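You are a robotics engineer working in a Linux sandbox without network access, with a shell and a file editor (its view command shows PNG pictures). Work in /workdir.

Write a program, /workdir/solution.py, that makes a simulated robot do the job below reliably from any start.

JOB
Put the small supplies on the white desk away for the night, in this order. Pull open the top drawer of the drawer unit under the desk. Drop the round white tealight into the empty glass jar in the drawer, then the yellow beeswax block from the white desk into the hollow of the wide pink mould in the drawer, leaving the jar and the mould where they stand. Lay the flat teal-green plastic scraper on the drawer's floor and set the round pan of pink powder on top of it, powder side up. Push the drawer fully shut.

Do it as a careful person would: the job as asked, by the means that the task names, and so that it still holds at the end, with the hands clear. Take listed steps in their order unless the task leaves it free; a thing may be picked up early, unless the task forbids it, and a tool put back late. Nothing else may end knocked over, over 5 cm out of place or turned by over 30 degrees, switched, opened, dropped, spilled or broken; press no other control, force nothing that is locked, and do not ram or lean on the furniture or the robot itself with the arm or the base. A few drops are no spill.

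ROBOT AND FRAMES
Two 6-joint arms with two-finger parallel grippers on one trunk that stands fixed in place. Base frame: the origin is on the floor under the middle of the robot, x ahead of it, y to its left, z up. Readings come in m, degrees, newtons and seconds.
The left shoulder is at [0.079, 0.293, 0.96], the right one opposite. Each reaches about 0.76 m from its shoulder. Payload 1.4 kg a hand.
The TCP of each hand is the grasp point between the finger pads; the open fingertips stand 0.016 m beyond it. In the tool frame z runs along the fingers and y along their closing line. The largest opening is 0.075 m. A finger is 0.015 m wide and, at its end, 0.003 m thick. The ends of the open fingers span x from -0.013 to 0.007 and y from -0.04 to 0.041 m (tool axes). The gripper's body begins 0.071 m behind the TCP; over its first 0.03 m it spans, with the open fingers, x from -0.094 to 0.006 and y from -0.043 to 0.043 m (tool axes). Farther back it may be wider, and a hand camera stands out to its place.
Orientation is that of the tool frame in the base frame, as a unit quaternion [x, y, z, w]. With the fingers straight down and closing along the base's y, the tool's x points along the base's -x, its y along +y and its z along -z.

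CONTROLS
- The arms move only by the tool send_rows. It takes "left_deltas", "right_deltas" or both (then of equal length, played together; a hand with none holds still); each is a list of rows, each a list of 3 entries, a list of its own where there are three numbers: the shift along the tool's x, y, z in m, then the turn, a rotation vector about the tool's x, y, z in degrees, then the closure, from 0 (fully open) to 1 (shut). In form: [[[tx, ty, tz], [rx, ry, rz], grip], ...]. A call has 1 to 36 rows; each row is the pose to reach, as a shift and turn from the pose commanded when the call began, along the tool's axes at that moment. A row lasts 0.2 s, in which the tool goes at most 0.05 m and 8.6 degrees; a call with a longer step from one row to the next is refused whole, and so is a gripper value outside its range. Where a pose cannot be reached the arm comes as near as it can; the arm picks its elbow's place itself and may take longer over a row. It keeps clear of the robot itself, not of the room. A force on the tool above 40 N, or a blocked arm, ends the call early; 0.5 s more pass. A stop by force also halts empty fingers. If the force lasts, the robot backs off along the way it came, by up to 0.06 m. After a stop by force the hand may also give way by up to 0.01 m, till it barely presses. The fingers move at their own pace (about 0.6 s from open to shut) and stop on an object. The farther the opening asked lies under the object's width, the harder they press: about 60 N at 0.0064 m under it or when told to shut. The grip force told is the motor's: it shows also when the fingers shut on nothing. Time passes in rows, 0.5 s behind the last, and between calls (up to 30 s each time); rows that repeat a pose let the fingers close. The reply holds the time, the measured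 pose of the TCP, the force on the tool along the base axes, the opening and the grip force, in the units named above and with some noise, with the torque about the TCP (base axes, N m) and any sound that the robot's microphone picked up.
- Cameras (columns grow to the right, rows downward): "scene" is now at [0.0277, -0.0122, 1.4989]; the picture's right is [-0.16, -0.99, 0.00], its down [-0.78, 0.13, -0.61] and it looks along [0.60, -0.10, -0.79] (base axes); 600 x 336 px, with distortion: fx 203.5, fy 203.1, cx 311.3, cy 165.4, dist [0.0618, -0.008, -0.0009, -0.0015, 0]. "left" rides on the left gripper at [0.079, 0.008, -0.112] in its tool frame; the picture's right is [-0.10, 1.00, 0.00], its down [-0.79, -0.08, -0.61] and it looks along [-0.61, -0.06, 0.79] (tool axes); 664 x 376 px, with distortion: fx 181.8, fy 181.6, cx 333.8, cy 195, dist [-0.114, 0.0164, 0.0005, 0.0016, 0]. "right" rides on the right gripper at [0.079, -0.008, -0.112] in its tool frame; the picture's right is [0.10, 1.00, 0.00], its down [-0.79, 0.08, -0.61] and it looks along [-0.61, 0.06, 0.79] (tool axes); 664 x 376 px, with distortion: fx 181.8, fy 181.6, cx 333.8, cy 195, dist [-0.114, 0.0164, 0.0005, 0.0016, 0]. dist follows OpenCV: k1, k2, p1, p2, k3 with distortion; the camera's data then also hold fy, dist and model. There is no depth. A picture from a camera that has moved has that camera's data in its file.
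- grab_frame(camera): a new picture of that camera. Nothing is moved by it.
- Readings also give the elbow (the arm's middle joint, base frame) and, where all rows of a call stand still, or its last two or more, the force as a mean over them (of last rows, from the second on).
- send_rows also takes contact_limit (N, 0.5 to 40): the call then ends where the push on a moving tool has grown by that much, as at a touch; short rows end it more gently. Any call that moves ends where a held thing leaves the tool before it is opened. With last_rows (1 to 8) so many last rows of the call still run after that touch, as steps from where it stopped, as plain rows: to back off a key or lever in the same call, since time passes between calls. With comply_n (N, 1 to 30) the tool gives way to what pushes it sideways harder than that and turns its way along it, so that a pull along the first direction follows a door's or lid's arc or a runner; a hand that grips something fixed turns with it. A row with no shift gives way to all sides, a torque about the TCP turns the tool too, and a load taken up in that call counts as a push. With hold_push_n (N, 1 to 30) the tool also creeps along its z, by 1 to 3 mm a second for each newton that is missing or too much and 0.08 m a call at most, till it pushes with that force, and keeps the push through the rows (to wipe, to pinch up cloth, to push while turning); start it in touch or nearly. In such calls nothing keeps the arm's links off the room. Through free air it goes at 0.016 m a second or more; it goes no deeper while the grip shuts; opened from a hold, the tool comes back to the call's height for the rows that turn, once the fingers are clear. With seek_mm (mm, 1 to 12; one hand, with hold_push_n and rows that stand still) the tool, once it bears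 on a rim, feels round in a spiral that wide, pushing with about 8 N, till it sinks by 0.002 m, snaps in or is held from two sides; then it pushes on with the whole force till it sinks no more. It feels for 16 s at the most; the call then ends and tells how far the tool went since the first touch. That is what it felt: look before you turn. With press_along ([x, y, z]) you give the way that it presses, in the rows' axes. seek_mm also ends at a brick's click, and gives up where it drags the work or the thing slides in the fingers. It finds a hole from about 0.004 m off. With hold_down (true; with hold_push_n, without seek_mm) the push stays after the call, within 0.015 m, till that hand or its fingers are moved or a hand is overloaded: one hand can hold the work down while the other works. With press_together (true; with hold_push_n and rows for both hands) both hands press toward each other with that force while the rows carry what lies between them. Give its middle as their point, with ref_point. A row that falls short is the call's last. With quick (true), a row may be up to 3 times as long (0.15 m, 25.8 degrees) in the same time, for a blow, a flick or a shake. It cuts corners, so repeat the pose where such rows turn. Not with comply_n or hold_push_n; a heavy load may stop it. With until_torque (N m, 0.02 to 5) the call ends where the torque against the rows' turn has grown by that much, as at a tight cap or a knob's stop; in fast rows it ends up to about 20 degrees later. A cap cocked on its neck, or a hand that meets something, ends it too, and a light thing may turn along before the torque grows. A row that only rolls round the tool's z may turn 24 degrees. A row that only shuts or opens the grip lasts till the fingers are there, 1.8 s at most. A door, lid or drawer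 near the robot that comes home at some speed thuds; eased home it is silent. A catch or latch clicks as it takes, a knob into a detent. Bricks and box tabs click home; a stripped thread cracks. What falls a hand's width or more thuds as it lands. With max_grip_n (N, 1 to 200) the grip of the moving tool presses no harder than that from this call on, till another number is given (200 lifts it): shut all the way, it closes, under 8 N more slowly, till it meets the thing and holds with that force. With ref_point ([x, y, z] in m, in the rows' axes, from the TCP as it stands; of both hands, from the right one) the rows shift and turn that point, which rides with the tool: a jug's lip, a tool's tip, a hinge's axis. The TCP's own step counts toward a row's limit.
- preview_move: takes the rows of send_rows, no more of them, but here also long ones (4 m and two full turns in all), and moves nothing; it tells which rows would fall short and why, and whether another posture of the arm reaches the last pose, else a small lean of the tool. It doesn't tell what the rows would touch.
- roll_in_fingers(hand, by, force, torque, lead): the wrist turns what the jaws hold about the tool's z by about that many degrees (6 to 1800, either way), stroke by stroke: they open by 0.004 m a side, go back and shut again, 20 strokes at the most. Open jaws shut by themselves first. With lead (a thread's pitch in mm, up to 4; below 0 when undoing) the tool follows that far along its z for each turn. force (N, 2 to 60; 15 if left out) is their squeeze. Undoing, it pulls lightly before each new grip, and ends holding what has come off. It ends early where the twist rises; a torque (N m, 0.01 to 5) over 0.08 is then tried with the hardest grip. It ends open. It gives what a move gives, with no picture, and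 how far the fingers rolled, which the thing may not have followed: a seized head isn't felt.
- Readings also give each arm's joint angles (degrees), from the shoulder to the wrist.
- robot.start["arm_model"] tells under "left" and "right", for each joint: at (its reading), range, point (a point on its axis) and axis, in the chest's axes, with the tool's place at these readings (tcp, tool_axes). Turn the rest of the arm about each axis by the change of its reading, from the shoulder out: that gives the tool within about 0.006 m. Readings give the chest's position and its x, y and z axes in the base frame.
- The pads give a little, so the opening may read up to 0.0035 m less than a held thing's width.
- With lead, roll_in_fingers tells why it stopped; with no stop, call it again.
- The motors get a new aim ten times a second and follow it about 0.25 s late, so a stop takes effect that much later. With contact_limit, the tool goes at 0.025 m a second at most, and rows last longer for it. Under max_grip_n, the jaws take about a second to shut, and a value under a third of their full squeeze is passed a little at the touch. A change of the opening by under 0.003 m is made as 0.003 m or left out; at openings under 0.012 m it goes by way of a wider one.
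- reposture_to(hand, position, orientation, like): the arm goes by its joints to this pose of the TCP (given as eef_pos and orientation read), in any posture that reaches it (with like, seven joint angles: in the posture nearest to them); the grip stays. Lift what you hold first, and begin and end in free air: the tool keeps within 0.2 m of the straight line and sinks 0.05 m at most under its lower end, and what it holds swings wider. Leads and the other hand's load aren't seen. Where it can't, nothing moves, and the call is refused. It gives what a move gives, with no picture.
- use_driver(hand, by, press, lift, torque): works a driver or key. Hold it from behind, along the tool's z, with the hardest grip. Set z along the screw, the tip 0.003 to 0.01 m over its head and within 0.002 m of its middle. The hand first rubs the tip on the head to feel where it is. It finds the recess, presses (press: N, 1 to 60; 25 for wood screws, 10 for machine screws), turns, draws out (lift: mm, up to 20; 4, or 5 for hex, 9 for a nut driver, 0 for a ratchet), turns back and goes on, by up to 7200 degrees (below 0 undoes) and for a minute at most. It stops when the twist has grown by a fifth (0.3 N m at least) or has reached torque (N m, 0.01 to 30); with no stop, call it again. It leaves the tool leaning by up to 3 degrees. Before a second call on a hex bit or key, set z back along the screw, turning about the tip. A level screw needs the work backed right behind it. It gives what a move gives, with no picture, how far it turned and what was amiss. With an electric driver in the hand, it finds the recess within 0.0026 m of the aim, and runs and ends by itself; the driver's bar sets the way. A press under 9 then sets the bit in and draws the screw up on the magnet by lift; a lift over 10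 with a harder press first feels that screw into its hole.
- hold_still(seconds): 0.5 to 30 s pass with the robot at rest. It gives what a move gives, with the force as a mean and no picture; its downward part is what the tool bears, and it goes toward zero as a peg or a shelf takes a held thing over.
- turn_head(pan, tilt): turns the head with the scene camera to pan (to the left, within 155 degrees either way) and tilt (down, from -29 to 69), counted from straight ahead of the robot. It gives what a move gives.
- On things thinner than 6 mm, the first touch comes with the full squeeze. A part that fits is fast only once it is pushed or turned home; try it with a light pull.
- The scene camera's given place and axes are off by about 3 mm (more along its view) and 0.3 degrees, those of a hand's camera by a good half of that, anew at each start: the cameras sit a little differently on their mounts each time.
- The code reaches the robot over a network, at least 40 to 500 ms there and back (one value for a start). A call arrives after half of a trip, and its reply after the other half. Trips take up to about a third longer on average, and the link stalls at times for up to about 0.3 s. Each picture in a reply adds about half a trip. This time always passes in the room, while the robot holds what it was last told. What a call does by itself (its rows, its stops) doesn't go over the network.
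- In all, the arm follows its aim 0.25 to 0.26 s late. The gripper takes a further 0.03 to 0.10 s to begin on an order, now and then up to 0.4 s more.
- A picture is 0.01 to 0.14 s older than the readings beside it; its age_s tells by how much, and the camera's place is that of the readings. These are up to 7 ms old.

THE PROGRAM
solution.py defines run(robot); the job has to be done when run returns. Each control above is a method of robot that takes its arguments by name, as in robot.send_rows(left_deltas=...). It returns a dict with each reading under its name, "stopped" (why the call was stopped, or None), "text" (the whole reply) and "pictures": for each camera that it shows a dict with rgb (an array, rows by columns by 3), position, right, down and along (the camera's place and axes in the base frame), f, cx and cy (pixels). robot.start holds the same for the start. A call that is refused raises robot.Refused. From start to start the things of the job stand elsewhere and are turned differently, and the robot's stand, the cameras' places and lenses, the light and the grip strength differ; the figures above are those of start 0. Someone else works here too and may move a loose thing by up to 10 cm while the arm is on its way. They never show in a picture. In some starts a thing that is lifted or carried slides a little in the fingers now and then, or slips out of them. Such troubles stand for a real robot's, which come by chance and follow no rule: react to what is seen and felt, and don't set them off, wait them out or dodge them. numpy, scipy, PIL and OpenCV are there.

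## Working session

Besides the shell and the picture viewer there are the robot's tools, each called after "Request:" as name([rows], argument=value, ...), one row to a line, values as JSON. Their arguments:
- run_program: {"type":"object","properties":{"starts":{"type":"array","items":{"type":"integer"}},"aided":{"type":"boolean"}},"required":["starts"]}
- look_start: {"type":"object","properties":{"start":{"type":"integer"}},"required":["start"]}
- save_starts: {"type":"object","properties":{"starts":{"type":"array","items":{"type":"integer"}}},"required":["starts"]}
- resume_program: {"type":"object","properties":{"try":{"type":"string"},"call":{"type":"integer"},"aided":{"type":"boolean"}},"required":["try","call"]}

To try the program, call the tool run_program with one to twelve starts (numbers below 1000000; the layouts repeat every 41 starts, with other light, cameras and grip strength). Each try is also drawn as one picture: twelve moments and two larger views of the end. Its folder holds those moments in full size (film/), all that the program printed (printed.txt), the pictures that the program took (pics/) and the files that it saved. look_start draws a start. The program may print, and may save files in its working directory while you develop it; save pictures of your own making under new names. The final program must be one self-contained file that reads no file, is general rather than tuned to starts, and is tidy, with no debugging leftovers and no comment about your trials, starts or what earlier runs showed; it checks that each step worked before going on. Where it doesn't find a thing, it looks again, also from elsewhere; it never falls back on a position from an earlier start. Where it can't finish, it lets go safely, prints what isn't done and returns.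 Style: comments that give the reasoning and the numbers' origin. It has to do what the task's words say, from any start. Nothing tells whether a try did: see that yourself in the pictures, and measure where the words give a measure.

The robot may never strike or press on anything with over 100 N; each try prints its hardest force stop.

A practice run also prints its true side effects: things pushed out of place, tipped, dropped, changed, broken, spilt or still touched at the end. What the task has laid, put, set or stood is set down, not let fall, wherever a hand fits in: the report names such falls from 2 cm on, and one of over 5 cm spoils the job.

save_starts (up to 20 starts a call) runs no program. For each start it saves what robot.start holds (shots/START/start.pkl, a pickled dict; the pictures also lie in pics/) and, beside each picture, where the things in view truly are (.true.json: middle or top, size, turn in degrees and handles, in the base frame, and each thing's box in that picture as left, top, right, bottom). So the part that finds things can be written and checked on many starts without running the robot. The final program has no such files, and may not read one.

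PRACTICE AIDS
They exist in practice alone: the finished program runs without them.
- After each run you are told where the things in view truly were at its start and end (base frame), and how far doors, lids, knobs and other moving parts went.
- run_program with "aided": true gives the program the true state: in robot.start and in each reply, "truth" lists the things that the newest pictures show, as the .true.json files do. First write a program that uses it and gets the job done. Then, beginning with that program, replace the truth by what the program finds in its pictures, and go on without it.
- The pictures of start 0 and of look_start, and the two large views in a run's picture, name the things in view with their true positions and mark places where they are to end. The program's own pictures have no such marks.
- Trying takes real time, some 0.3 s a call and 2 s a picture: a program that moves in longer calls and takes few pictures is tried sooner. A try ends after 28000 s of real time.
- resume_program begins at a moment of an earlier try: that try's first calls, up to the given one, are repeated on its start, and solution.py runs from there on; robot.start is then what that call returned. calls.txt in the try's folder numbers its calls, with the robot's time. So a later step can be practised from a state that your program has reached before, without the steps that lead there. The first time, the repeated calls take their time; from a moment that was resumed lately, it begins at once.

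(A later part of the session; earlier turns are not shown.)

```bash
cd /workdir && cat src/p6*.py src/p7*.py
```

```text
# ------------------------------------------------------------------ travelling
def parked(hand):
    """Folded, hand down, swung out to its own side: clear of the work and of the head's view."""
    return rad([88.0 * SIDE[hand], -5, 98, 80, 0, 0])


def travel(arm, goal, rng):
    """Take an empty hand to a posture, round everything that is known."""
    for margin in (0.03, 0.03, 0.018, 0.018, 0.008, 0.008):
        way = find_way(arm.q, goal, lambda q: q, spare_gap(arm, np.stack([arm.q, goal]), margin), Q_LOW, Q_HIGH, rng)
        if way is not None and (arm.follow(way, 0.2) or np.abs((arm.q - goal) * LEVER).sum() < 0.04):
            return
    arm.barred.append(goal)
    raise NoWay("the %s arm finds no clear way" % arm.hand)


def carry(arm, pos, heading, tilt, rng):
    """Take a held thing to a pose, with the closing line level all the way. Where it can be done, the
    way stays low over the desk and the drawer, so that nothing could fall to the floor."""
    base = mount(arm.hand) * [1, 1, 0]

    def polar(p, yaw, lean):
        bearing = np.arctan2(*(p - base)[1::-1])
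        return np.array([bearing, np.hypot(*(p - base)[:2]), p[2], wrap(yaw - bearing), lean])

    def postures(x):
        p = base + np.stack([x[:, 1] * np.cos(x[:, 0]), x[:, 1] * np.sin(x[:, 0]), x[:, 2]], 1)
        return np.clip(arm.solve(p, pointing(x[:, 0] + x[:, 3], x[:, 4])), Q_LOW - rad(2), Q_HIGH + rad(2))

    # Each try allows more: less room, a way beside the furniture, a higher one, and a lean of the hand.
    for margin, beside, top, sway in ((0.02, 0.005, 0.87, 0.01), (0.012, 0.005, 0.87, 0.15), (0.012, 0.04, 0.9, 0.3),
                                      (0.01, 1.0, 0.95, 0.3), (0.004, 1.0, 1.0, 0.5), (0.002, 1.0, 1.0, 0.5)):
        here, rot = arm.pose()
        ends = np.stack([polar(here, heading_of(rot), tilt_of(rot)), polar(pos, heading, tilt)])
        over, spare = arm.world.overhang(np.stack([here, pos])).max() + beside, spare_gap(arm, postures(ends), margin)
        way = find_way(*ends, postures, lambda q: np.minimum(spare(q), over - arm.world.overhang(arm.pose(q)[0])),
                       np.array([-2.0, 0.12, 0.56, -2.2, ends[:, 4].min() - sway]),
                       np.array([2.0, 0.72, top, 2.2, ends[:, 4].max() + sway]), rng)
        if way is not None and (arm.follow(way, 0.15) or np.linalg.norm(arm.pose()[0] - pos) < 0.025):
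            return
    arm.barred.append(arm.solve(pos, pointing(heading, tilt)))
    raise NoWay("the %s arm finds no clear way" % arm.hand)


def spare_gap(arm, ends, margin):
    """Clearance beyond the margin. Near an end that is itself tighter, the margin shrinks to suit."""
    def clearance(q):
        return np.minimum(arm.clearance(q), arm.gap_to_other(q))

    tight = clearance(np.clip(ends, Q_LOW + 1e-3, Q_HIGH - 1e-3)) - 0.002

    def gap_at(q):
        away = np.abs((q[:, None] - ends) * LEVER).sum(-1)
        near = np.where(away.min(1, keepdims=True) < 0.04, np.clip(q, Q_LOW + 1e-3, Q_HIGH - 1e-3), q)
        return clearance(near) - np.minimum(margin, (tight + 0.1 * away).min(1))
    return gap_at


# ------------------------------------------------------------------ the drawer
DRAWER_JAW = 0.042          # the opening that comes at the handle
STAND_OFF = 0.055           # the hand looks at the handle from this far back


def drawer_holds(world):
    """Ways to hold the shut drawer's bar, from the front and above, with the hand swung about its
    closing line: TCP, tool axes and a cost for each. The bar's posts stand 64 mm from its middle."""
    u, pitch, swing, flip = combos([-0.04, -0.02, 0, 0.02, 0.04], rad(np.arange(10, 71, 10)),
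                                   rad(np.arange(-50, 51, 10)), [0, np.pi])
    facing = np.array([[0, 0, -1.0], [1, 0, 0], [0, -1, 0]])
    rot = world.axes @ turn(1, -pitch) @ facing @ turn(1, swing) @ turn(2, flip)
    return world.point(0.0, u, BAR_Z) + 0.002 * rot[..., 2], rot, 0.3 * swing ** 2 + 8 * np.abs(u) + 0.2 * (pitch - 0.5) ** 2


def plan_slide(arms, world, goal):
    """The hold that takes the drawer toward the opening `goal` in the fewest grips: the arm, its
    pose and the opening at which it has to let go."""
    pos, rot, cost = drawer_holds(world)
    now, out = world.opening, world.axes[:, 0]
    stops = np.linspace(now, goal, int(abs(goal - now) / 0.03) + 2)
    gaps = []
    try:
        for stop in stops:
            world.slide_to(stop)
            at = pos + stop * out
            gaps.append([np.min([
                arm.clearance(arm.solve(at, rot), DRAWER_JAW, skip=("handle",)) + 0.002,
                arm.clearance(arm.solve(at - STAND_OFF * rot[..., 2], rot), DRAWER_JAW),
                slack(arm.solve(at, rot)) * 0.15 + 0.002,
                # The command has to run some way ahead of the drawer.
                slack(arm.solve(at + 0.035 * np.sign(goal - now) * out, rot)) * 0.15 + 0.008], axis=0) for arm in arms])
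    finally:
        world.slide_to(now)
    gaps = np.array(gaps)                           # stop, arm, hold
    # Backward from the goal: the cheapest chain of grips from each stop on.
    rest, first = np.r_[np.full(len(stops) - 1, np.inf), 0.0], {}
    for i in range(len(stops) - 2, -1, -1):
        least = np.minimum.accumulate(gaps[i:], axis=0)[1:]
        total = np.where(least > 0.005, 1 + cost + 0.006 / np.clip(least, 1e-3, 0.02), np.inf) + rest[i + 1:, None, None]
        rest[i], first[i] = total.min(), np.unravel_index(total.argmin(), total.shape)
    if not np.isfinite(rest[0]):
        raise Trouble("the drawer's handle is out of reach")
    span, which, k = first[0]
    return arms[which], pos[k] + now * out, rot[k], stops[span + 1]


def viewpoint(arms, target, ranges):
    """The arm and posture from which a hand's camera best sees `target`, clear of its own fingers
    and from one of the given distances (the first is the one wanted)."""
    best = (np.inf, None, None)
    for arm in arms:
        bearing = np.arctan2(*(target - mount(arm.hand))[1::-1])
        yaw, tilt, far = combos(bearing + rad(np.arange(-90, 91, 22.5)), rad(np.arange(-30, 61, 10)), ranges)
        rot = pointing(yaw, tilt)
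        sight = apply(rot, SIGHT)
        q = arm.solve(target - far[:, None] * sight - apply(rot, CAMERA_BALL[:3] * [1, 0, 1]), rot)
        line = target - np.linspace(0.15, 1, 18)[:, None, None] * far[:, None] * sight
        furniture = arm.world.solids([*SIZE, *BYSTANDERS, *LAYERS]).values()
        open_view = np.min([distance(line, solid).min(0) for solid in furniture], axis=0)
        cost = (3 * (1 + sight[:, 2]) + 4 * np.abs(far - ranges[0]) + 0.3 * np.abs((q - arm.q) * LEVER).sum(1)
                + 10 * np.maximum(0.04 - open_view, 0))
        cost[(arm.clearance(q) < 0.025) | (slack(q) < rad(3)) | (open_view < 0.005)] = np.inf
        if cost.min() < best[0]:
            best = (cost.min(), arm, q[cost.argmin()])
    return best[1:]


# ------------------------------------------------------- picking and placing
# A thing is taken with a level closing line and set down with the hand at the same tilt, so that
# it stays level. Far places need a tilted hand, near ones an upright one. The two things that are
# dropped may lean so much, as they right themselves.
TILTS = rad(np.arange(-25, 66, 5))
HEADINGS = rad(np.arange(0, 360, 15))
LEAN = {"tealight": rad(10), "block": rad(25), "scraper": 0.0, "pan": 0.0}
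# How high above a thing's foot the fingertips take it. The tealight and the block are held by
# their upper part, so that they hang into the jar and the mould.
TIP_HEIGHT = {"tealight": 0.005, "block": 0.003, "scraper": 0.0, "pan": 0.0}
TARGET = {"tealight": "jar", "block": "mould", "pan": "scraper"}
SUPPORTS = ("desk", "floor", "cord", "scraper")      # what the fingertips may touch at a grasp


def grasp(thing, foot, heading, tilt):
    """TCP and tool axes that hold `thing` with its foot at `foot`. The pads of a tilted hand end in a
    corner, so it reaches up to 5 mm past the middle, or a round thing would be squeezed out."""
    rot, low = pointing(heading, tilt), TIP_HEIGHT[thing.name]
    middle = (low + thing.height) / 2
    beyond = (middle - low - 0.0065 * np.abs(np.sin(tilt))) / np.cos(tilt)     # a tip is 13 mm wide
    return foot + middle * UP + (beyond - TIP)[..., None] * rot[..., 2] + 0.007 * rot[..., 2] * [1, 1, 0], rot


def grasp_headings(thing):
    """The headings at which the jaws meet two opposite sides, and the width between these."""
    if thing.round:
        return HEADINGS, np.full(len(HEADINGS), thing.width)
    quarters = np.arange(4) if thing.length < FULL_OPEN - 0.02 else np.array([0, 2])
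    return thing.yaw + quarters * np.pi / 2, np.where(quarters % 2, thing.length, thing.width)


def pose_costs(arm, pos, rot, width, skip, touch):
    """For hand poses that are come to from above: a cost that grows as the hand nears other things
    or a joint its end; infinite where it cannot go."""
    way = [arm.solve(point, rot) for point in (pos, arm.world.above(pos, 0.025), arm.world.above(pos))]
    spare = np.min([slack(q) for q in way + [arm.solve(pos - 0.012 * UP, rot)]], axis=0)
    cost, valid = np.full(spare.shape, np.inf), spare > 0
    gap = np.min([arm.clearance(q[valid], width, skip + LAYERS, touch) for q in way], axis=0)
    cost[valid] = np.where(gap > 0.002, 0.006 / np.clip(gap, 0.002, 0.025) + 0.02 / (np.minimum(spare[valid], 0.3) + 0.03), np.inf)
    return cost


def hold_costs(arm, thing, feet, headings, width, skip=(), touch=SUPPORTS):
    """pose_costs for holding `thing` at each of `feet`, as [tilt, foot, heading]."""
    tilt, foot, heading = np.meshgrid(TILTS, np.arange(len(feet)), headings, indexing="ij")
    pos, rot = grasp(thing, feet[foot], heading, tilt)
    return pose_costs(arm, pos, rot, width, (thing.name,) + skip, touch) + 0.4 * (tilt - 0.2) ** 2


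def pick_costs(arm, thing):
    """As [tilt, heading], with the headings of grasp_headings()."""
    headings, widths = grasp_headings(thing)
    costs = [hold_costs(arm, thing, thing.pos[None], headings, jaw)[:, 0] + extra
             for jaw, extra in ((FULL_OPEN, 0.0), (widths.max() + 0.014, 0.3))]
    return np.minimum(*costs) + 20 * (widths - widths.min())


def room_at(world, thing, spots):
    """The gap that `thing`, however it is turned, would leave to the other things at each of some spots."""
    gaps = [distance(spots + 0.003 * UP, other.solid()) for other in world.things.values() if other.name != thing.name]
    return np.min(gaps + [np.ones(spots.shape[:-1])], axis=0) - np.hypot(thing.length, thing.width) / 2


def free_spots(world, thing, a, u, z):
    """Of a grid of places, those with 25 mm of room for `thing`, or else with nearly the most there is."""
    spots = world.point(*combos(a, u), z)
    room = room_at(world, thing, spots)
    return spots[room > np.clip(room.max() - 0.015, 0.005, 0.025)]


def home(world, thing):
    """Where the foot of `thing` may be when it is let go, and what the hand may meet there (solids
    to skip, and to touch)."""
    if thing.name == "scraper":
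        a = np.arange(0.06, world.opening + INNER_FRONT - 0.07, 0.03)
        return free_spots(world, thing, a, np.arange(-0.09, 0.091, 0.03), FLOOR_Z), (), SUPPORTS
    target = world.things[TARGET[thing.name]]
    if thing.name == "tealight":        # the fingers stay over the rim: opened inside the jar, they would wedge in it
        return target.pos[None] + (target.height - TIP_HEIGHT["tealight"] + 0.003) * UP, (), ("jar",)
    if thing.name == "block":           # likewise, with the tips level with the rim; it drops by 17 mm
        return target.pos[None] + (target.height - TIP_HEIGHT["block"]) * UP, ("mould",), ()
    return target.pos[None] + target.height * UP, (), SUPPORTS


class Move:
    """One pick and place: the arm, its tilt and heading at the grasp, and the foot, tilt and heading
    at which it lets go. The move is `final` if that is the thing's home."""

    def __init__(self, arm, thing, tilt, heading, foot, end_tilt, end_heading, final):
        self.arm, self.thing, self.tilt, self.heading = arm, thing, tilt, heading
        self.foot, self.end_tilt, self.end_heading, self.final = foot, end_tilt, end_heading, final


def lowest(costs):
    return np.unravel_index(costs.argmin(), costs.shape)


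def plan_move(arms, world, thing, staged, begun=None):
    """The move that takes `thing` home; where no one grasp suits both ends, a move to a place on
    the desk from which another does. Once it has been `staged` so, any way home will do. The grasp of
    a move that has `begun` is kept. None if the thing cannot be taken where it lies."""
    headings = grasp_headings(thing)[0]
    if begun:
        headings = np.array([begun.heading])
        picks = np.where(np.outer([arm is begun.arm for arm in arms], TILTS == begun.tilt), 0, np.inf)[..., None]
    else:
        picks = np.array([pick_costs(arm, thing) for arm in arms])              # arm, tilt, heading
    if not np.isfinite(picks).any():
        return None
    feet, skip, touch = home(world, thing)
    ends = np.array([hold_costs(arm, thing, feet, HEADINGS, thing.width + 0.014, skip, touch) for arm in arms])
    if not np.isfinite(ends).any():                                             # arm, tilt, foot, heading
        raise Trouble("no hand reaches the place for the " + thing.name)
    if thing.name == "scraper":         # the pan has to come to the same place, best in one move
        ends += 2.0 / (1 + np.isfinite(ends).any(3).sum((0, 1)))[:, None]
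        if "pan" in world.things:
            pan = np.array([pick_costs(arm, world.things["pan"]).min(1) for arm in arms])
            ends += 0.5 * np.minimum((pan[..., None] + ends.min(3)).min((0, 1)), 5)[:, None]
    lean = np.abs(TILTS[:, None] - TILTS)
    onward = ends.min((2, 3))[:, None] + np.where(lean < LEAN[thing.name] + 1e-6, 3 * lean, np.inf)   # arm, both tilts
    direct = picks.min(2) + onward.min(2)
    if direct.min() < (np.inf if staged or begun else ends.min() + picks.min() + 1.8):
        k, t = lowest(direct)
        foot, end = lowest(ends[k, onward[k, t].argmin()])
        return Move(arms[k], thing, TILTS[t], headings[picks[k, t].argmin()],
                    feet[foot], TILTS[onward[k, t].argmin()], HEADINGS[end], True)
    spots = free_spots(world, thing, np.arange(-0.27, -0.06, 0.05), np.arange(-0.45, 0.18, 0.05), DESK_TOP)
    table = np.array([hold_costs(arm, thing, spots, HEADINGS, FULL_OPEN) for arm in arms])
    first = table + picks.min(2)[..., None, None] + np.linalg.norm(spots - thing.pos, axis=1)[:, None]
    second = 3 * (table + onward.min(2)[..., None, None]).min((0, 1))           # spot, heading
    # The second grasp may come from any side that the thing's shape allows. A long thing will not
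    # lie exactly as planned, so the neighbouring headings have to do as well.
    if thing.round:
        second = second.min(1, keepdims=True)
    else:
        second = np.minimum(second, np.roll(second, len(HEADINGS) // 2, 1))
        second = second + 0.3 * np.minimum(np.maximum(np.roll(second, 1, 1), np.roll(second, -1, 1)), 18)
    across = np.abs(np.sin(headings[picks.argmin(2)] - thing.yaw)) > 0.5
    total = first + np.where(across[..., None, None], np.roll(second, len(HEADINGS) // 4, 1), second)
    if not np.isfinite(total).any():
        return plan_move(arms, world, thing, True) if np.isfinite(direct.min()) else None
    k, t, spot, end = lowest(total)
    return Move(arms[k], thing, TILTS[t], headings[picks[k, t].argmin()], spots[spot], TILTS[t], HEADINGS[end], False)


def plan_drag(arms, world, thing):
    """For a thing that no level grasp reaches: the arm, the pose in which its shut fingers press on
    the thing's top, and the straight shift that brings the thing to where it can be taken."""
    angle, far = combos(rad(np.arange(0, 360, 20)), [0.05, 0.09, 0.13, 0.17, 0.21, 0.25])
    shifts = far[:, None] * np.stack([np.cos(angle), np.sin(angle), 0 * angle], 1)
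    ways = thing.pos + np.linspace(0, 1, 12)[:, None, None] * shifts + 0.003 * UP
    others = world.solids((thing.name, "desk", "floor") + LAYERS).values()
    room = np.min([distance(ways, solid) for solid in others], axis=0) - np.hypot(thing.length, thing.width) / 2
    # The way keeps clear of everything, or at least comes no nearer, and it stays on the same level.
    clear = (room >= np.minimum(0.008, room[0] - 0.001)).all(0) & within(world, ways[-1], regions(world)[thing.pos[2]], 0.04)
    shifts, far = shifts[clear], far[clear]
    # The thing may turn a little as it slides, so it should be easy to take at those headings too.
    headings = grasp_headings(thing)[0]
    gain = 4 * np.min([np.linalg.norm(thing.pos + shifts - mount(arm.hand), axis=1) for arm in arms], axis=0) + 3 * far
    for twist in rad([-15, 0, 15]) if len(shifts) else ():
        costs = [hold_costs(arm, thing, thing.pos + shifts, headings + twist, FULL_OPEN) for arm in arms]
        gain += np.minimum(np.min(costs, axis=(0, 1, 3)), 3)
    for shift in shifts[np.argsort(gain)[:12]]:
        best = (np.inf, None)
        for arm in arms:
            toward = unit((thing.pos - mount(arm.hand)) * [1, 1, 0])
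            yaw, tilt, roll, short = combos(np.arctan2(toward[1], toward[0]) + rad([-30, -15, 0, 15, 30]),
                                            rad(np.arange(0, 71, 5)), rad(np.arange(-100, 101, 20)), [0, 0.008])
            rot = pointing(yaw, tilt) @ turn(2, roll)
            corner = 0.0065 * np.abs(rot[:, 2, 0]) + 0.003 * np.abs(rot[:, 2, 1])
            pos = thing.pos - short[:, None] * toward + (thing.height + corner)[:, None] * UP - TIP * rot[..., 2]
            cost = 0.5 * tilt ** 2 + 30 * short + np.max(
                [pose_costs(arm, pos + share * shift, rot, 0.0, (thing.name,), SUPPORTS) for share in (0, 0.33, 0.67, 1)], axis=0)
            if cost.min() < best[0]:
                best = (cost.min(), (arm, pos[cost.argmin()], rot[cost.argmin()], shift))
        if best[1]:
            return best[1]
    raise Trouble("the %s is out of reach" % thing.name)
```

```bash
cd /workdir && sed -n 1,240p src/p8*.py
```

```text
# --------------------------------------------------------------------- the job
GRIP_FORCE, HANDLE_FORCE, DRAG_FORCE = 25, 40, 4        # N
# From where the hand looks, one after the other, as (m above its goal, m ahead of it). With a load it
# looks from a little ahead, to see past that.
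PICK_LOOKS = ((0.05, 0.0), (0.024, 0.0), (0.024, 0.0), (0.035, 0.01), (0.024, 0.0))
PLACE_LOOKS = ((0.085, 0.03), (0.05, 0.02), (0.065, 0.0), (0.04, 0.03), (0.1, 0.01))
# Places in the desk frame (a, u) from over which a hand sees all of the desk's strip and of the open drawer.
TOUR = {DESK_TOP: ((-0.17, -0.1), (-0.17, 0.12), (-0.17, -0.35), (-0.28, 0.0), (-0.06, 0.0)),
        FLOOR_Z: ((0.15, 0.0), (0.35, 0.0), (0.25, 0.1), (0.25, -0.1), (0.06, 0.08), (0.06, -0.08))}


class Job:
    def __init__(self, robot):
        self.robot, self.world, self.rng = robot, World(), np.random.default_rng(0)
        self.arms = [Arm(robot, hand, self.world) for hand in SIDE]
        self.arms[0].other, self.arms[1].other = self.arms[::-1]
        self.sought = list(VESSELS + SUPPLIES)      # what is looked for in each picture
        # Things whose place is in doubt, each with where it should be looked for first.
        self.missing = dict.fromkeys(self.sought)

    # ---- moving about
    def park(self, *arms):
        for arm in arms or self.arms:
            if np.abs(arm.q - parked(arm.hand)).max() > 0.1:
                travel(arm, parked(arm.hand), self.rng)
                arm.shift = arm.shift / 2           # about half of it went with the posture

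    def go(self, arm, q):
        """Take an empty hand to a posture, with the other arm out of the way. False if there is no way."""
        self.park(arm.other)
        try:
            travel(arm, q, self.rng)
        except NoWay:
            return False
        return True

    # ---- looking
    def head_view(self, target):
        self.park()
        sight = target - np.array(self.robot.start["pictures"]["scene"]["position"])
        pan, tilt = np.degrees([np.arctan2(sight[1], sight[0]), np.arctan2(-sight[2], np.hypot(*sight[:2]))])
        self.robot.turn_head(pan=float(np.clip(pan, -100, 100)), tilt=float(np.clip(tilt, 0, 68)))
        view = View(self.robot.grab_frame(camera="scene")["pictures"]["scene"])
        view.hide_robot(self.arms)
        return view

    def hand_view(self, arm):
        return hand_view(arm, self.robot.grab_frame(camera=arm.hand)["pictures"][arm.hand])

    def levels(self, name):
        """What a thing may rest on."""
        if name in VESSELS:
            return [FLOOR_Z]
        return [DESK_TOP, FLOOR_Z] if name in self.missing else [self.world.things[name].pos[2]]

    def look(self, arm=None, target=None, ignore=()):
        """Look with a hand, or with the head at `target`, and note all that is seen. Gives the Sight,
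        with the names of these things in `seen`."""
        world, view = self.world, self.hand_view(arm) if arm else self.head_view(target)
        if arm and arm.load:
            pos, rot = arm.pose()
            view.hide_hull(pos + (arm.load.middle + arm.load.shape) @ rot.T, grow=8)
            ignore = (arm.load.thing.name,)
        sight = Sight(view, world)
        levels = {name: self.levels(name) for name in self.sought if name not in ignore}
        things, rise = sight.survey(levels, 0.01 if arm else 0.0005)
        sight.seen = set(things)
        if arm:
            things = self.align(arm, view, things, rise)
        world.things.update(things)
        for name, level in BYSTANDERS.items():
            thing = level in regions(world) and sight.bystander(name, level)
            if thing:
                world.things[name] = thing
        self.missing = {name: place for name, place in self.missing.items() if name not in things}
        self.robot.say("look", sight.seen, rise)
        return sight

    def align(self, arm, view, things, rise):
        """Where things seem to be up to 20 mm off their known places, it is the arm that is off its
        readings. Correct for that, and give those things that this view tells something new of."""
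        ranges = {name: np.linalg.norm(thing.pos - view.pos) for name, thing in things.items()}
        gaps = {name: (self.world.things[name].pos - thing.pos) * [1, 1, 0] for name, thing in things.items()
                if name in self.world.things and name not in self.missing}
        weights = {name: (0.2 / ranges[name]) ** 2 for name, gap in gaps.items() if np.linalg.norm(gap) < 0.02}
        shift = sum(weight * gaps[name] for name, weight in weights.items()) / (sum(weights.values()) + 0.25) + rise * UP
        shift = np.clip(arm.shift + shift, -0.022, 0.022) - arm.shift
        arm.shift, view.pos = arm.shift + shift, view.pos + shift
        for thing in things.values():
            thing.pos[:2] += shift[:2]
        return {name: thing for name, thing in things.items() if name not in weights or ranges[name] < 0.28}

    def look_from(self, target, ranges=(0.24, 0.2, 0.3, 0.36, 0.45), ignore=()):
        """Bring a hand's camera to where it sees `target`, and look; None if neither can."""
        arm, q = viewpoint(self.arms, target, ranges)
        if arm:
            arm.fingers(FULL_OPEN)
        return self.look(arm, ignore=ignore) if arm and self.go(arm, q) else None

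    def find_desk(self):
        """Turn the head until two views agree on where the desk is."""
        aims = [np.array([x, y, DESK_TOP]) for x, y in ((0.55, 0), (0.5, 0.3), (0.5, -0.3), (0.3, 0.5), (0.3, -0.5))]
        found = []
        while aims and len(found) < 6:
            desk = find_desk(self.head_view(aims.pop(0)))
            if desk is None:
                continue
            if any(np.linalg.norm(desk[0] - origin) < 0.03 and abs(wrap(desk[1] - heading)) < rad(2) for origin, heading in found):
                self.world.origin, self.world.heading = desk
                self.robot.say("desk", desk)
                return
            found.append(desk)
            aims.insert(0, desk[0] + turn(2, desk[1]) @ [-0.12, 0.0, DESK_TOP])
        raise Trouble("the desk is not in sight")

    def locate(self, name):
        """If a thing is missing, look for it: where it was last, then with the head, then all over."""
        if name not in self.missing:
            return
        world, levels, near = self.world, self.levels(name), self.missing[name]
        if near is not None:
            self.look_from(near)
            levels.sort(key=lambda level: abs(level - near[2]))
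        for ranges in ((0.26, 0.22, 0.32, 0.38, 0.45), (0.17, 0.2, 0.24, 0.3, 0.4)):
            for level in levels:
                if name in self.missing:
                    self.look(target=world.point(*TOUR[level][0], level))
                for place in TOUR[level]:
                    if name in self.missing:
                        self.look_from(world.point(*place, level), ranges)
        if name in self.missing:
            raise Trouble("the %s is nowhere to be seen" % name)

    def home_in(self, arm, name, aim, looks, skip, touch):
        """Look at a thing from over the pose that `aim` makes of it, until two looks agree to 5 mm.
        Gives that pose, or None if the thing has gone or the plan no longer suits."""
        (pos, rot), readings = aim(), []
        planned = pos
        for count, look in enumerate(looks):
            if count:
                arm.move(self.look_spot(arm, pos, rot, look), rot)
            if name not in self.look(arm).seen:
                if readings or count == 0 and arm.load:
                    continue
                break
            pos, rot = aim()
            if np.linalg.norm(pos - planned) > 0.03 or not arm.can_reach(pos, rot, skip + LAYERS, touch):
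                return None
            reading = forward(arm.hand, arm.solve(pos, rot))[0]
            if any(np.linalg.norm(reading - earlier) < 0.005 for earlier in readings):
                return pos, rot
            readings.append(reading)
        self.missing[name] = self.world.things[name].pos
        return None

    def look_spot(self, arm, pos, rot, look):
        """The wanted place to look from, or else the nearest to it that is clear."""
        wanted = self.world.above(pos, look[0]) + look[1] * turn(2, heading_of(rot))[:, 0]
        spots = np.linspace(wanted, self.world.above(pos), 5)
        gaps = arm.clearance(arm.solve(spots, rot), skip=LAYERS)
        return spots[np.minimum(gaps, 0.006).argmax()]

    # ---- the drawer
    def slide_drawer(self, goal):
        world, out = self.world, self.world.axes[:, 0]
        for _ in range(8):
            self.park()
            arm, pos, rot, stop = plan_slide(self.arms, world, goal)
            self.robot.say("slide", arm.hand, pos, rot[:, 2], stop)
            arm.fingers(DRAWER_JAW)
            if not self.go(arm, arm.solve(pos - STAND_OFF * rot[:, 2], rot)):
                continue
            error = find_front(self.hand_view(arm), world)
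            arm.shift[2] -= error[2]
            aim = pos + error * [1, 1, 0]
            arm.move(aim - 0.025 * rot[:, 2], rot)
            arm.settle(aim - 0.025 * rot[:, 2], rot, 0.003)
            arm.move(aim, rot, 0.06, free=False)
            arm.fingers(0, force=HANDLE_FORCE)
            self.robot.say("held", arm.width, error, arm.pose()[0] - aim)
            if abs(arm.width - BAR_WIDTH) < 0.004:
                self.haul(arm, rot, stop, stop == goal)
            arm.fingers(DRAWER_JAW)
            left_at = arm.pose()[0]
            arm.move(left_at - STAND_OFF * rot[:, 2], rot)
            # The bar should have stayed where the fingers left it.
            drift = (find_front(self.hand_view(arm), world) + world.point(world.opening, 0, 0) + 0.002 * rot[:, 2] - left_at) @ out
            self.robot.say("drift", drift)
            if world.opening == goal and goal == 0 and drift > 0.015:
                world.slide_to(drift)
            if world.opening == goal:
                return
        raise Trouble("the drawer does not go all the way")

    def haul(self, arm, rot, stop, to_end):
        """Take the drawer, held by its bar, to the opening `stop`. Its friction holds the soft arm back
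        by up to 25 mm, so toward its end the command is edged on until the hand goes no farther, twice
        in a row or against 20 N (the runners take about 8), or the catch clicks, 1 mm from shut."""
        world = self.world
        first, way, barred = arm.pose()[0], np.sign(stop - world.opening) * world.axes[:, 0], len(arm.barred)
        arm.move(first + (abs(stop - world.opening) - 0.015 * to_end) * way, rot, 0.1, free=False)
        stalls = 0
        for _ in range(14 if to_end else 0):
            before, clicked = arm.pos, stop == 0 and "click" in arm.heard
            went_on = arm.nudge((0.003 if clicked else 0.008) * way) and (arm.pos - before) @ way > 0.003
            stalls = 2 if clicked else 0 if went_on else 2 if -arm.force @ way > 20 else stalls + 1
            if stalls == 2:
                break
        if abs(arm.width - BAR_WIDTH) > 0.004:
            raise Trouble("the drawer's handle slipped out of the fingers")
        # Under this load the readings run some 8 mm ahead of the hand.
        reached = world.opening + (arm.pose()[0] - first - 0.008 * way) @ world.axes[:, 0]
        at_end = stalls == 2 and abs(reached - stop) < 0.035 and len(arm.barred) == barred
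        world.slide_to(stop if at_end else np.clip(reached, 0.013, TRAVEL - 0.013))
        self.robot.say("opening", world.opening, reached, stalls, arm.width)
        arm.move(arm.pose()[0] - 0.003 * way, rot, free=False)      # ease off before letting go

    def open_drawer(self):
        self.park()
        self.find_desk()
        self.look(target=self.world.point(-0.15, -0.1, DESK_TOP))
        self.slide_drawer(TRAVEL)
        self.look(target=self.world.point(0.2, 0.0, FLOOR_Z))
        # The robot's stand and the desk hide part of the drawer from the head.
        for place in TOUR[FLOOR_Z][:2]:
            self.look_from(self.world.point(*place, FLOOR_Z), (0.3, 0.26, 0.36, 0.45))
        for name in VESSELS:
            self.locate(name)

    def shut_drawer(self):
        self.slide_drawer(0.0)
        self.park()

    # ---- moving things
    def put(self, name):
        """Bring a thing home, in as many moves as it takes."""
        staged = False
        for _ in range(14):
            for needed in (TARGET.get(name), name):
                self.locate(needed)
```

```bash
cd /workdir && sed -n 241,470p src/p8*.py; cat src/dev_log.py src/dev_a.py src/dev_c.py
```

```text
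            thing = self.world.things[name]
            move = plan_move(self.arms, self.world, thing, staged)
            if move is None:
                self.drag(thing)
                continue
            self.robot.say("move", name, move.arm.hand, np.degrees([move.tilt, move.end_tilt, move.heading, move.end_heading]), move.foot, move.final)
            try:
                move = self.pick(move) and self.deliver(move)
                staged = staged or bool(move)
                maybe_home = move and move.final
            except Slipped:
                self.robot.say("SLIPPED")
                maybe_home = self.recover(move.arm, name)
            if maybe_home and self.is_home(move.arm, name):
                if name != "scraper":
                    self.sought.remove(name)
                    self.world.things.pop(name, None)
                return
        raise Trouble("the %s could not be put in its place" % name)

    def pick(self, move):
        """Take the thing and lift it. False if it was not where it was expected or was not caught."""
        arm, name = move.arm, move.thing.name

        def aim():
            thing = self.world.things[name]
            turned = 0 if thing.round else wrap(thing.yaw - move.thing.yaw, np.pi)
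            return grasp(thing, thing.pos, move.heading + turned, move.tilt)

        pos, rot = aim()
        across = move.thing.round or abs(np.sin(move.heading - move.thing.yaw)) < 0.5
        width = move.thing.width if across else move.thing.length
        jaws = np.linspace(FULL_OPEN, width + 0.014, 4)         # the widest that the neighbours allow
        gaps = [min(arm.clearance(arm.solve(pos, rot), jaw, (name,) + LAYERS, SUPPORTS), 0.006) for jaw in jaws]
        arm.fingers(jaws[np.argmax(gaps)])
        if not self.go(arm, arm.solve(self.world.above(pos), rot)):
            return False
        found = self.home_in(arm, name, aim, PICK_LOOKS, (name,), SUPPORTS)
        if found is None:
            self.back_off(arm)
            return False
        pos, rot = found
        self.lower(arm, pos, rot, feel=TIP_HEIGHT[name] == 0)
        arm.fingers(0, force=GRIP_FORCE)
        self.robot.say("grip", arm.width, width, arm.pose()[0] - pos)
        # The block may have fallen on its side.
        if abs(arm.width - width) < 0.005 or name == "block" and arm.width > 0.012:
            move.thing, move.heading = self.world.things.pop(name), heading_of(rot)
            arm.load = Load(move.thing, arm)
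        else:
            arm.fingers(jaws[np.argmax(gaps)])
        arm.move(self.world.above(pos), rot)
        return arm.load is not None

    def lower(self, arm, pos, rot, feel):
        """Come down to a pose by sight, or for the last 4 mm by `feel`, to where the hand is borne."""
        arm.move(self.world.above(pos, 0.008), rot, 0.05)
        arm.settle(self.world.above(pos, 0.008), rot, 0.002)
        arm.settle(pos + (0.004 if feel else 0.0) * UP, rot)
        if feel:
            arm.bear_down(0.025)
            self.robot.say("borne", arm.pose()[0] - pos)

    def back_off(self, arm):
        """Rise out of the layers of things, if there is room."""
        pos, rot = arm.pose()
        spot = self.world.above(pos - 0.025 * UP)
        if arm.clearance(arm.q) < 0.008 and arm.clearance(arm.solve(spot, rot), skip=LAYERS) > 0:
            arm.move(spot, rot)

    def deliver(self, move):
        """Set the load down as planned, or as planned anew if things have moved. If its place cannot be
        found, it goes back to where it was. Gives the move that was made."""
        for _ in range(3):
            with suppress(NoWay):
                if self.place(move):
                    return move
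            self.back_off(move.arm)
            if TARGET.get(move.thing.name) in self.missing:
                break
            move = plan_move(self.arms, self.world, move.thing, True, move) or move
        return self.put_back(move.arm)

    def put_back(self, arm):
        load = arm.load
        move = Move(arm, load.thing, load.tilt, load.heading, load.thing.pos, load.tilt, load.heading, False)
        self.place(move, anyhow=True)
        return move

    def place(self, move, anyhow=False):
        """Carry the load to the move's end and let go. False, with the load still held, if that place
        turns out to be elsewhere or taken."""
        arm, thing, world = move.arm, move.thing, self.world
        target = TARGET.get(thing.name) if move.final else None
        skip, touch = home(world, thing)[1:] if move.final else ((), SUPPORTS)

        def aim():
            foot = home(world, thing)[0][0] if target else move.foot
            pos, rot = grasp(thing, foot, move.end_heading, move.end_tilt)
            pos[:2] = (foot - rot @ arm.load.middle)[:2]
            if thing.name == "block":   # the lower end of a leaning block hangs deeper
                pos[2] += thing.length / 2 * np.sin(abs(move.end_tilt - move.tilt))
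            return pos, rot

        pos, rot = aim()
        spot = self.look_spot(arm, pos, rot, PLACE_LOOKS[0]) if move.final else world.above(pos)
        carry(arm, spot, move.end_heading, move.end_tilt, self.rng)
        if target:
            found = self.home_in(arm, target, aim, PLACE_LOOKS, skip, touch)
            if found is None:
                return False
            pos, rot = found
        else:
            self.look(arm)
            if not anyhow and (room_at(world, thing, move.foot) < 0.003 or not arm.can_reach(pos, rot, LAYERS, touch)):
                return False
        arm.move(world.above(pos, 0.025), rot)
        self.lower(arm, pos, rot, feel=target is None)
        self.robot.say("release", arm.width, arm.pose()[0] - pos)
        arm.load = None
        # The jar's mouth leaves the fingers 4 mm on either side.
        arm.fingers(arm.width + (0.008 if target in VESSELS else 0.014))
        foot = home(world, thing)[0][0] if target else move.foot
        self.missing[thing.name] = foot
        if not target:
            world.things[thing.name] = Thing(thing.name, foot, thing.yaw + move.end_heading - move.heading)
        arm.move(self.world.above(pos), rot)
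        arm.fingers(FULL_OPEN)
        if not move.final:
            self.look(arm)
        return True

    def recover(self, arm, name):
        """After a slip: note where to look for the thing. True if it may have fallen into its vessel."""
        arm.fingers(FULL_OPEN)
        pos = arm.pose()[0]
        over_desk = self.world.local(pos)[0] < DESK_EDGE and pos[2] > DESK_TOP
        self.missing[name] = np.r_[pos[:2], DESK_TOP if over_desk else FLOOR_Z]
        self.back_off(arm)
        return TARGET.get(name) in VESSELS and np.linalg.norm((self.world.things[TARGET[name]].pos - pos)[:2]) < 0.06

    def is_home(self, arm, name):
        """Whether a look shows the thing in its place: from where the hand is, or else from elsewhere."""
        world = self.world
        place = world.things[TARGET.get(name, name)].pos
        ignore = ("pan", "scraper") if name == "pan" else ()      # stacked, they would mislead
        for count, ranges in enumerate((None, (0.2, 0.24, 0.3, 0.36), (0.3, 0.36, 0.45), (0.15, 0.18, 0.22))):
            sight = self.look_from(place + 0.03 * UP, ranges, ignore) if ranges else self.look(arm, ignore=ignore)
            if sight is None:
                continue
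            if name == "tealight":
                # Once three looks have not shown it beside the jar, a weaker sign will do.
                self.robot.say("in jar", sight.wax_in(world.things["jar"]))
                there = name in self.missing and sight.wax_in(world.things["jar"]) > (0.36 if count < 2 else 0.2)
            elif name == "block":       # most of it shows within the hollow's rim
                mould = world.things["mould"]
                shown = (sight.coloured(name) & sight.cover(mould.pos + circle(0.042, mould.height))).sum()
                whole = sight.cover(mould.pos + 0.015 * UP + SHAPE[name]).sum()
                self.robot.say("in mould", shown, whole)
                there = shown > max(0.5 * whole, 30) and ("mould" in sight.seen or count >= 2)
            elif name == "scraper":
                there = name in sight.seen and world.in_drawer(world.things[name].pos)
            else:                       # the pan's middle is over the scraper's flat part
                scraper = world.things["scraper"]
                fit = sight.find(name, FLOOR_Z + scraper.height)
                top = None if fit is None else fit[:3] + SIZE[name][2] * UP
                off = 1.0 if fit is None else np.linalg.norm(
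                    (sight.view.meet(sight.view.project(top), FLOOR_Z + scraper.height + SIZE[name][2]) - scraper.pos)[:2])
                self.robot.say("on scraper", off)
                there = off < 0.013
            if there:
                self.missing.pop(name, None)
                return True
        return False

    def drag(self, thing):
        """Draw a thing nearer under the shut fingertips."""
        arm, planned, rot, shift = plan_drag(self.arms, self.world, thing)
        self.robot.say("drag", thing.name, arm.hand, planned, rot[:, 2], shift)
        arm.fingers(0.0)
        if not self.go(arm, arm.solve(self.world.above(planned), rot)):
            return
        found = self.home_in(arm, thing.name, lambda: (planned + self.world.things[thing.name].pos - thing.pos, rot),
                             PICK_LOOKS, (thing.name,), SUPPORTS)
        if found is None:
            return self.back_off(arm)
        self.lower(arm, found[0], rot, feel=True)
        arm.move(np.r_[(found[0] + shift)[:2], arm.pose()[0][2]], rot, 0.06, free=False, press=DRAG_FORCE)
        thing = self.world.things[thing.name]
        thing.pos = self.missing[thing.name] = thing.pos + shift
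        arm.move(self.world.above(arm.pose()[0]), rot)
        self.look(arm)

    def let_go(self):
        """After a failure: put a load back where it was, or else down where the hand is, and stand clear."""
        def release():
            if arm.load:
                arm.bear_down(0.3)
            arm.load = None
            arm.fingers(arm.width + 0.02)

        for arm in self.arms if self.world.origin is not None else ():
            for attempt in (lambda: arm.load and self.put_back(arm), release, lambda: self.back_off(arm), lambda: self.park(arm)):
                with suppress(Trouble, Slipped, self.robot.Refused):
                    attempt()


def run(robot):
    job = Job(robot)
    steps = [("pull the drawer open", job.open_drawer),
             ("drop the tealight into the jar", lambda: job.put("tealight")),
             ("drop the beeswax block into the mould", lambda: job.put("block")),
             ("lay the scraper in the drawer", lambda: job.put("scraper")),
             ("set the pan on the scraper", lambda: job.put("pan")),
             ("push the drawer shut", job.shut_drawer)]
    for index, (_, step) in enumerate(steps):
        try:
            step()
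        except (Trouble, robot.Refused) as trouble:
            job.let_go()
            print("Stopped because %s. Not done: %s." % (trouble, "; ".join(text for text, _ in steps[index:])))
            return


# ---- development only
import pickle as _pk, time as _tm, traceback as _tb, copy as _cp
NAMES={'tealight':'tealight','yellow beeswax block':'block','green plastic wax scraper':'scraper','pan of pink mica':'pan','red glue tape roller':'roller','spare candle jar':'jar','flat pink lotus mould':'mould'}
class _Spy:
    def __init__(s, robot):
        s._r = robot; s.log = [("start", {}, robot.start)]; s.start = robot.start; s.Refused = robot.Refused
        s.truth = {}; s._t(robot.start); s.f = open("trace.txt", "w"); s.views = []; s.notes = []
    def _t(s, r):
        for t in r.get("truth") or []:
            d = s.truth.get("top drawer unit drawer")
            if t["name"] == "yellow beeswax block" and d and np.cross(d["axis"], np.subtract(t["centre"], d["centre"]))[2] < -0.9: continue
            s.truth[t["name"]] = t
    def __getattr__(s, name):
        def call(**k):
            r = getattr(s._r, name)(**k); s.log.append((name, k, r)); s._t(r)
            extra = [l for l in r["text"].split("\n") if not l.startswith(("left_", "right_", "chest", "head", "time_s", "taken", "stops so")) and "allow" not in l]
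            h = "left" if "left_deltas" in k else "right" if "right_deltas" in k else k.get("hand")
            if h and h + "_eef_pos" in r:
                s.f.write(f"  #{len(s.log)-1} {r['time_s']} {h[0]} n={len(k.get(h+'_deltas', []))} {r[h+'_eef_pos']} F{r[h+'_force']} w={r[h+'_width']} g={r[h+'_grip_force']} {r['stopped'] or ''} {extra or ''}\n")
                if r['stopped'] or extra: s.say("!!", len(s.log)-1, r['stopped'] or '', extra or '')
            else: s.f.write(f"  #{len(s.log)-1} {name} {k} {extra or ''}\n")
            s.f.flush(); return r
        return call
    def say(s, *a):
        if a[0] == "look": return
        s.f.write(" ".join(str(x) for x in a) + "\n"); s.f.flush()
    def dump(s):
        for n, k, r in s.log:
            for p in r.get("pictures", {}).values():
                if "rgb" in p and not isinstance(p["rgb"], bytes): p["rgb"] = cv2.imencode(".png", p["rgb"])[1].tobytes()
        _pk.dump(s.log, open("log.pkl", "wb")); _pk.dump(s.views, open("views.pkl", "wb"))
_look = Job.look
def _l(self, arm=None, target=None, ignore=()):
    w, R = self.world, self.robot
    before = {n: dict(t.__dict__) for n, t in _cp.deepcopy(w.things).items()}; t0 = _tm.process_time()
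    sight = _look(self, arm, target, ignore); v = sight.view
    T = {NAMES[k]: dict(t) for k, t in R.truth.items() if k in NAMES}
    d = {k: x for k, x in v.__dict__.items() if k not in ("rgb", "grey", "hidden")}; d["hidden"] = cv2.imencode(".png", v.hidden)[1].tobytes()
    R.views.append(dict(i=len(R.log) - 1, cam=arm.hand if arm else "scene", v=d, origin=w.origin, heading=w.heading, opening=w.opening, T=T, before=before,
        after={n: dict(t.__dict__) for n, t in _cp.deepcopy(w.things).items()}, seen=sight.seen, sought=list(self.sought), missing=list(self.missing), ignore=ignore,
        pose=arm and arm.pose(), shift=arm and arm.shift.copy(), width=arm and arm.width, load=arm and arm.load and dict(name=arm.load.thing.name, middle=arm.load.middle.copy(), shape=arm.load.shape)))
    def err(n):
        if n not in T or n not in w.things: return ""
        return str(np.round(1000 * (w.things[n].pos[:2] - T[n]["centre"][:2])).astype(int)).replace(" ", ",").replace(",,", ",").replace("[,", "[")
    R.say("L%d" % (len(R.log) - 1), arm.hand[0] if arm else "head", *[n[:3] + err(n) for n in self.sought if n in sight.seen], *[n[:3] for n in BYSTANDERS if n in w.things],
          "sh" + str(np.round(1000 * arm.shift).astype(int)) if arm else "", "%.1fs" % (_tm.process_time() - t0))
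    return sight
Job.look = _l
np.set_printoptions(precision=4, suppress=True, linewidth=200)
_run = run
def run(robot):
    robot = _Spy(robot)
    try: _run(robot)
    except Exception: print(_tb.format_exc()[-600:]); robot.say(_tb.format_exc())
    robot.dump()
def run(robot):
    robot = _Spy(robot)
    job = Job(robot); job.park()
    for pan, tilt in ((0, 50), (35, 50), (-35, 50), (0, 62)):
        robot.turn_head(pan=pan, tilt=tilt); robot.grab_frame(camera="scene")
    robot.dump()
```

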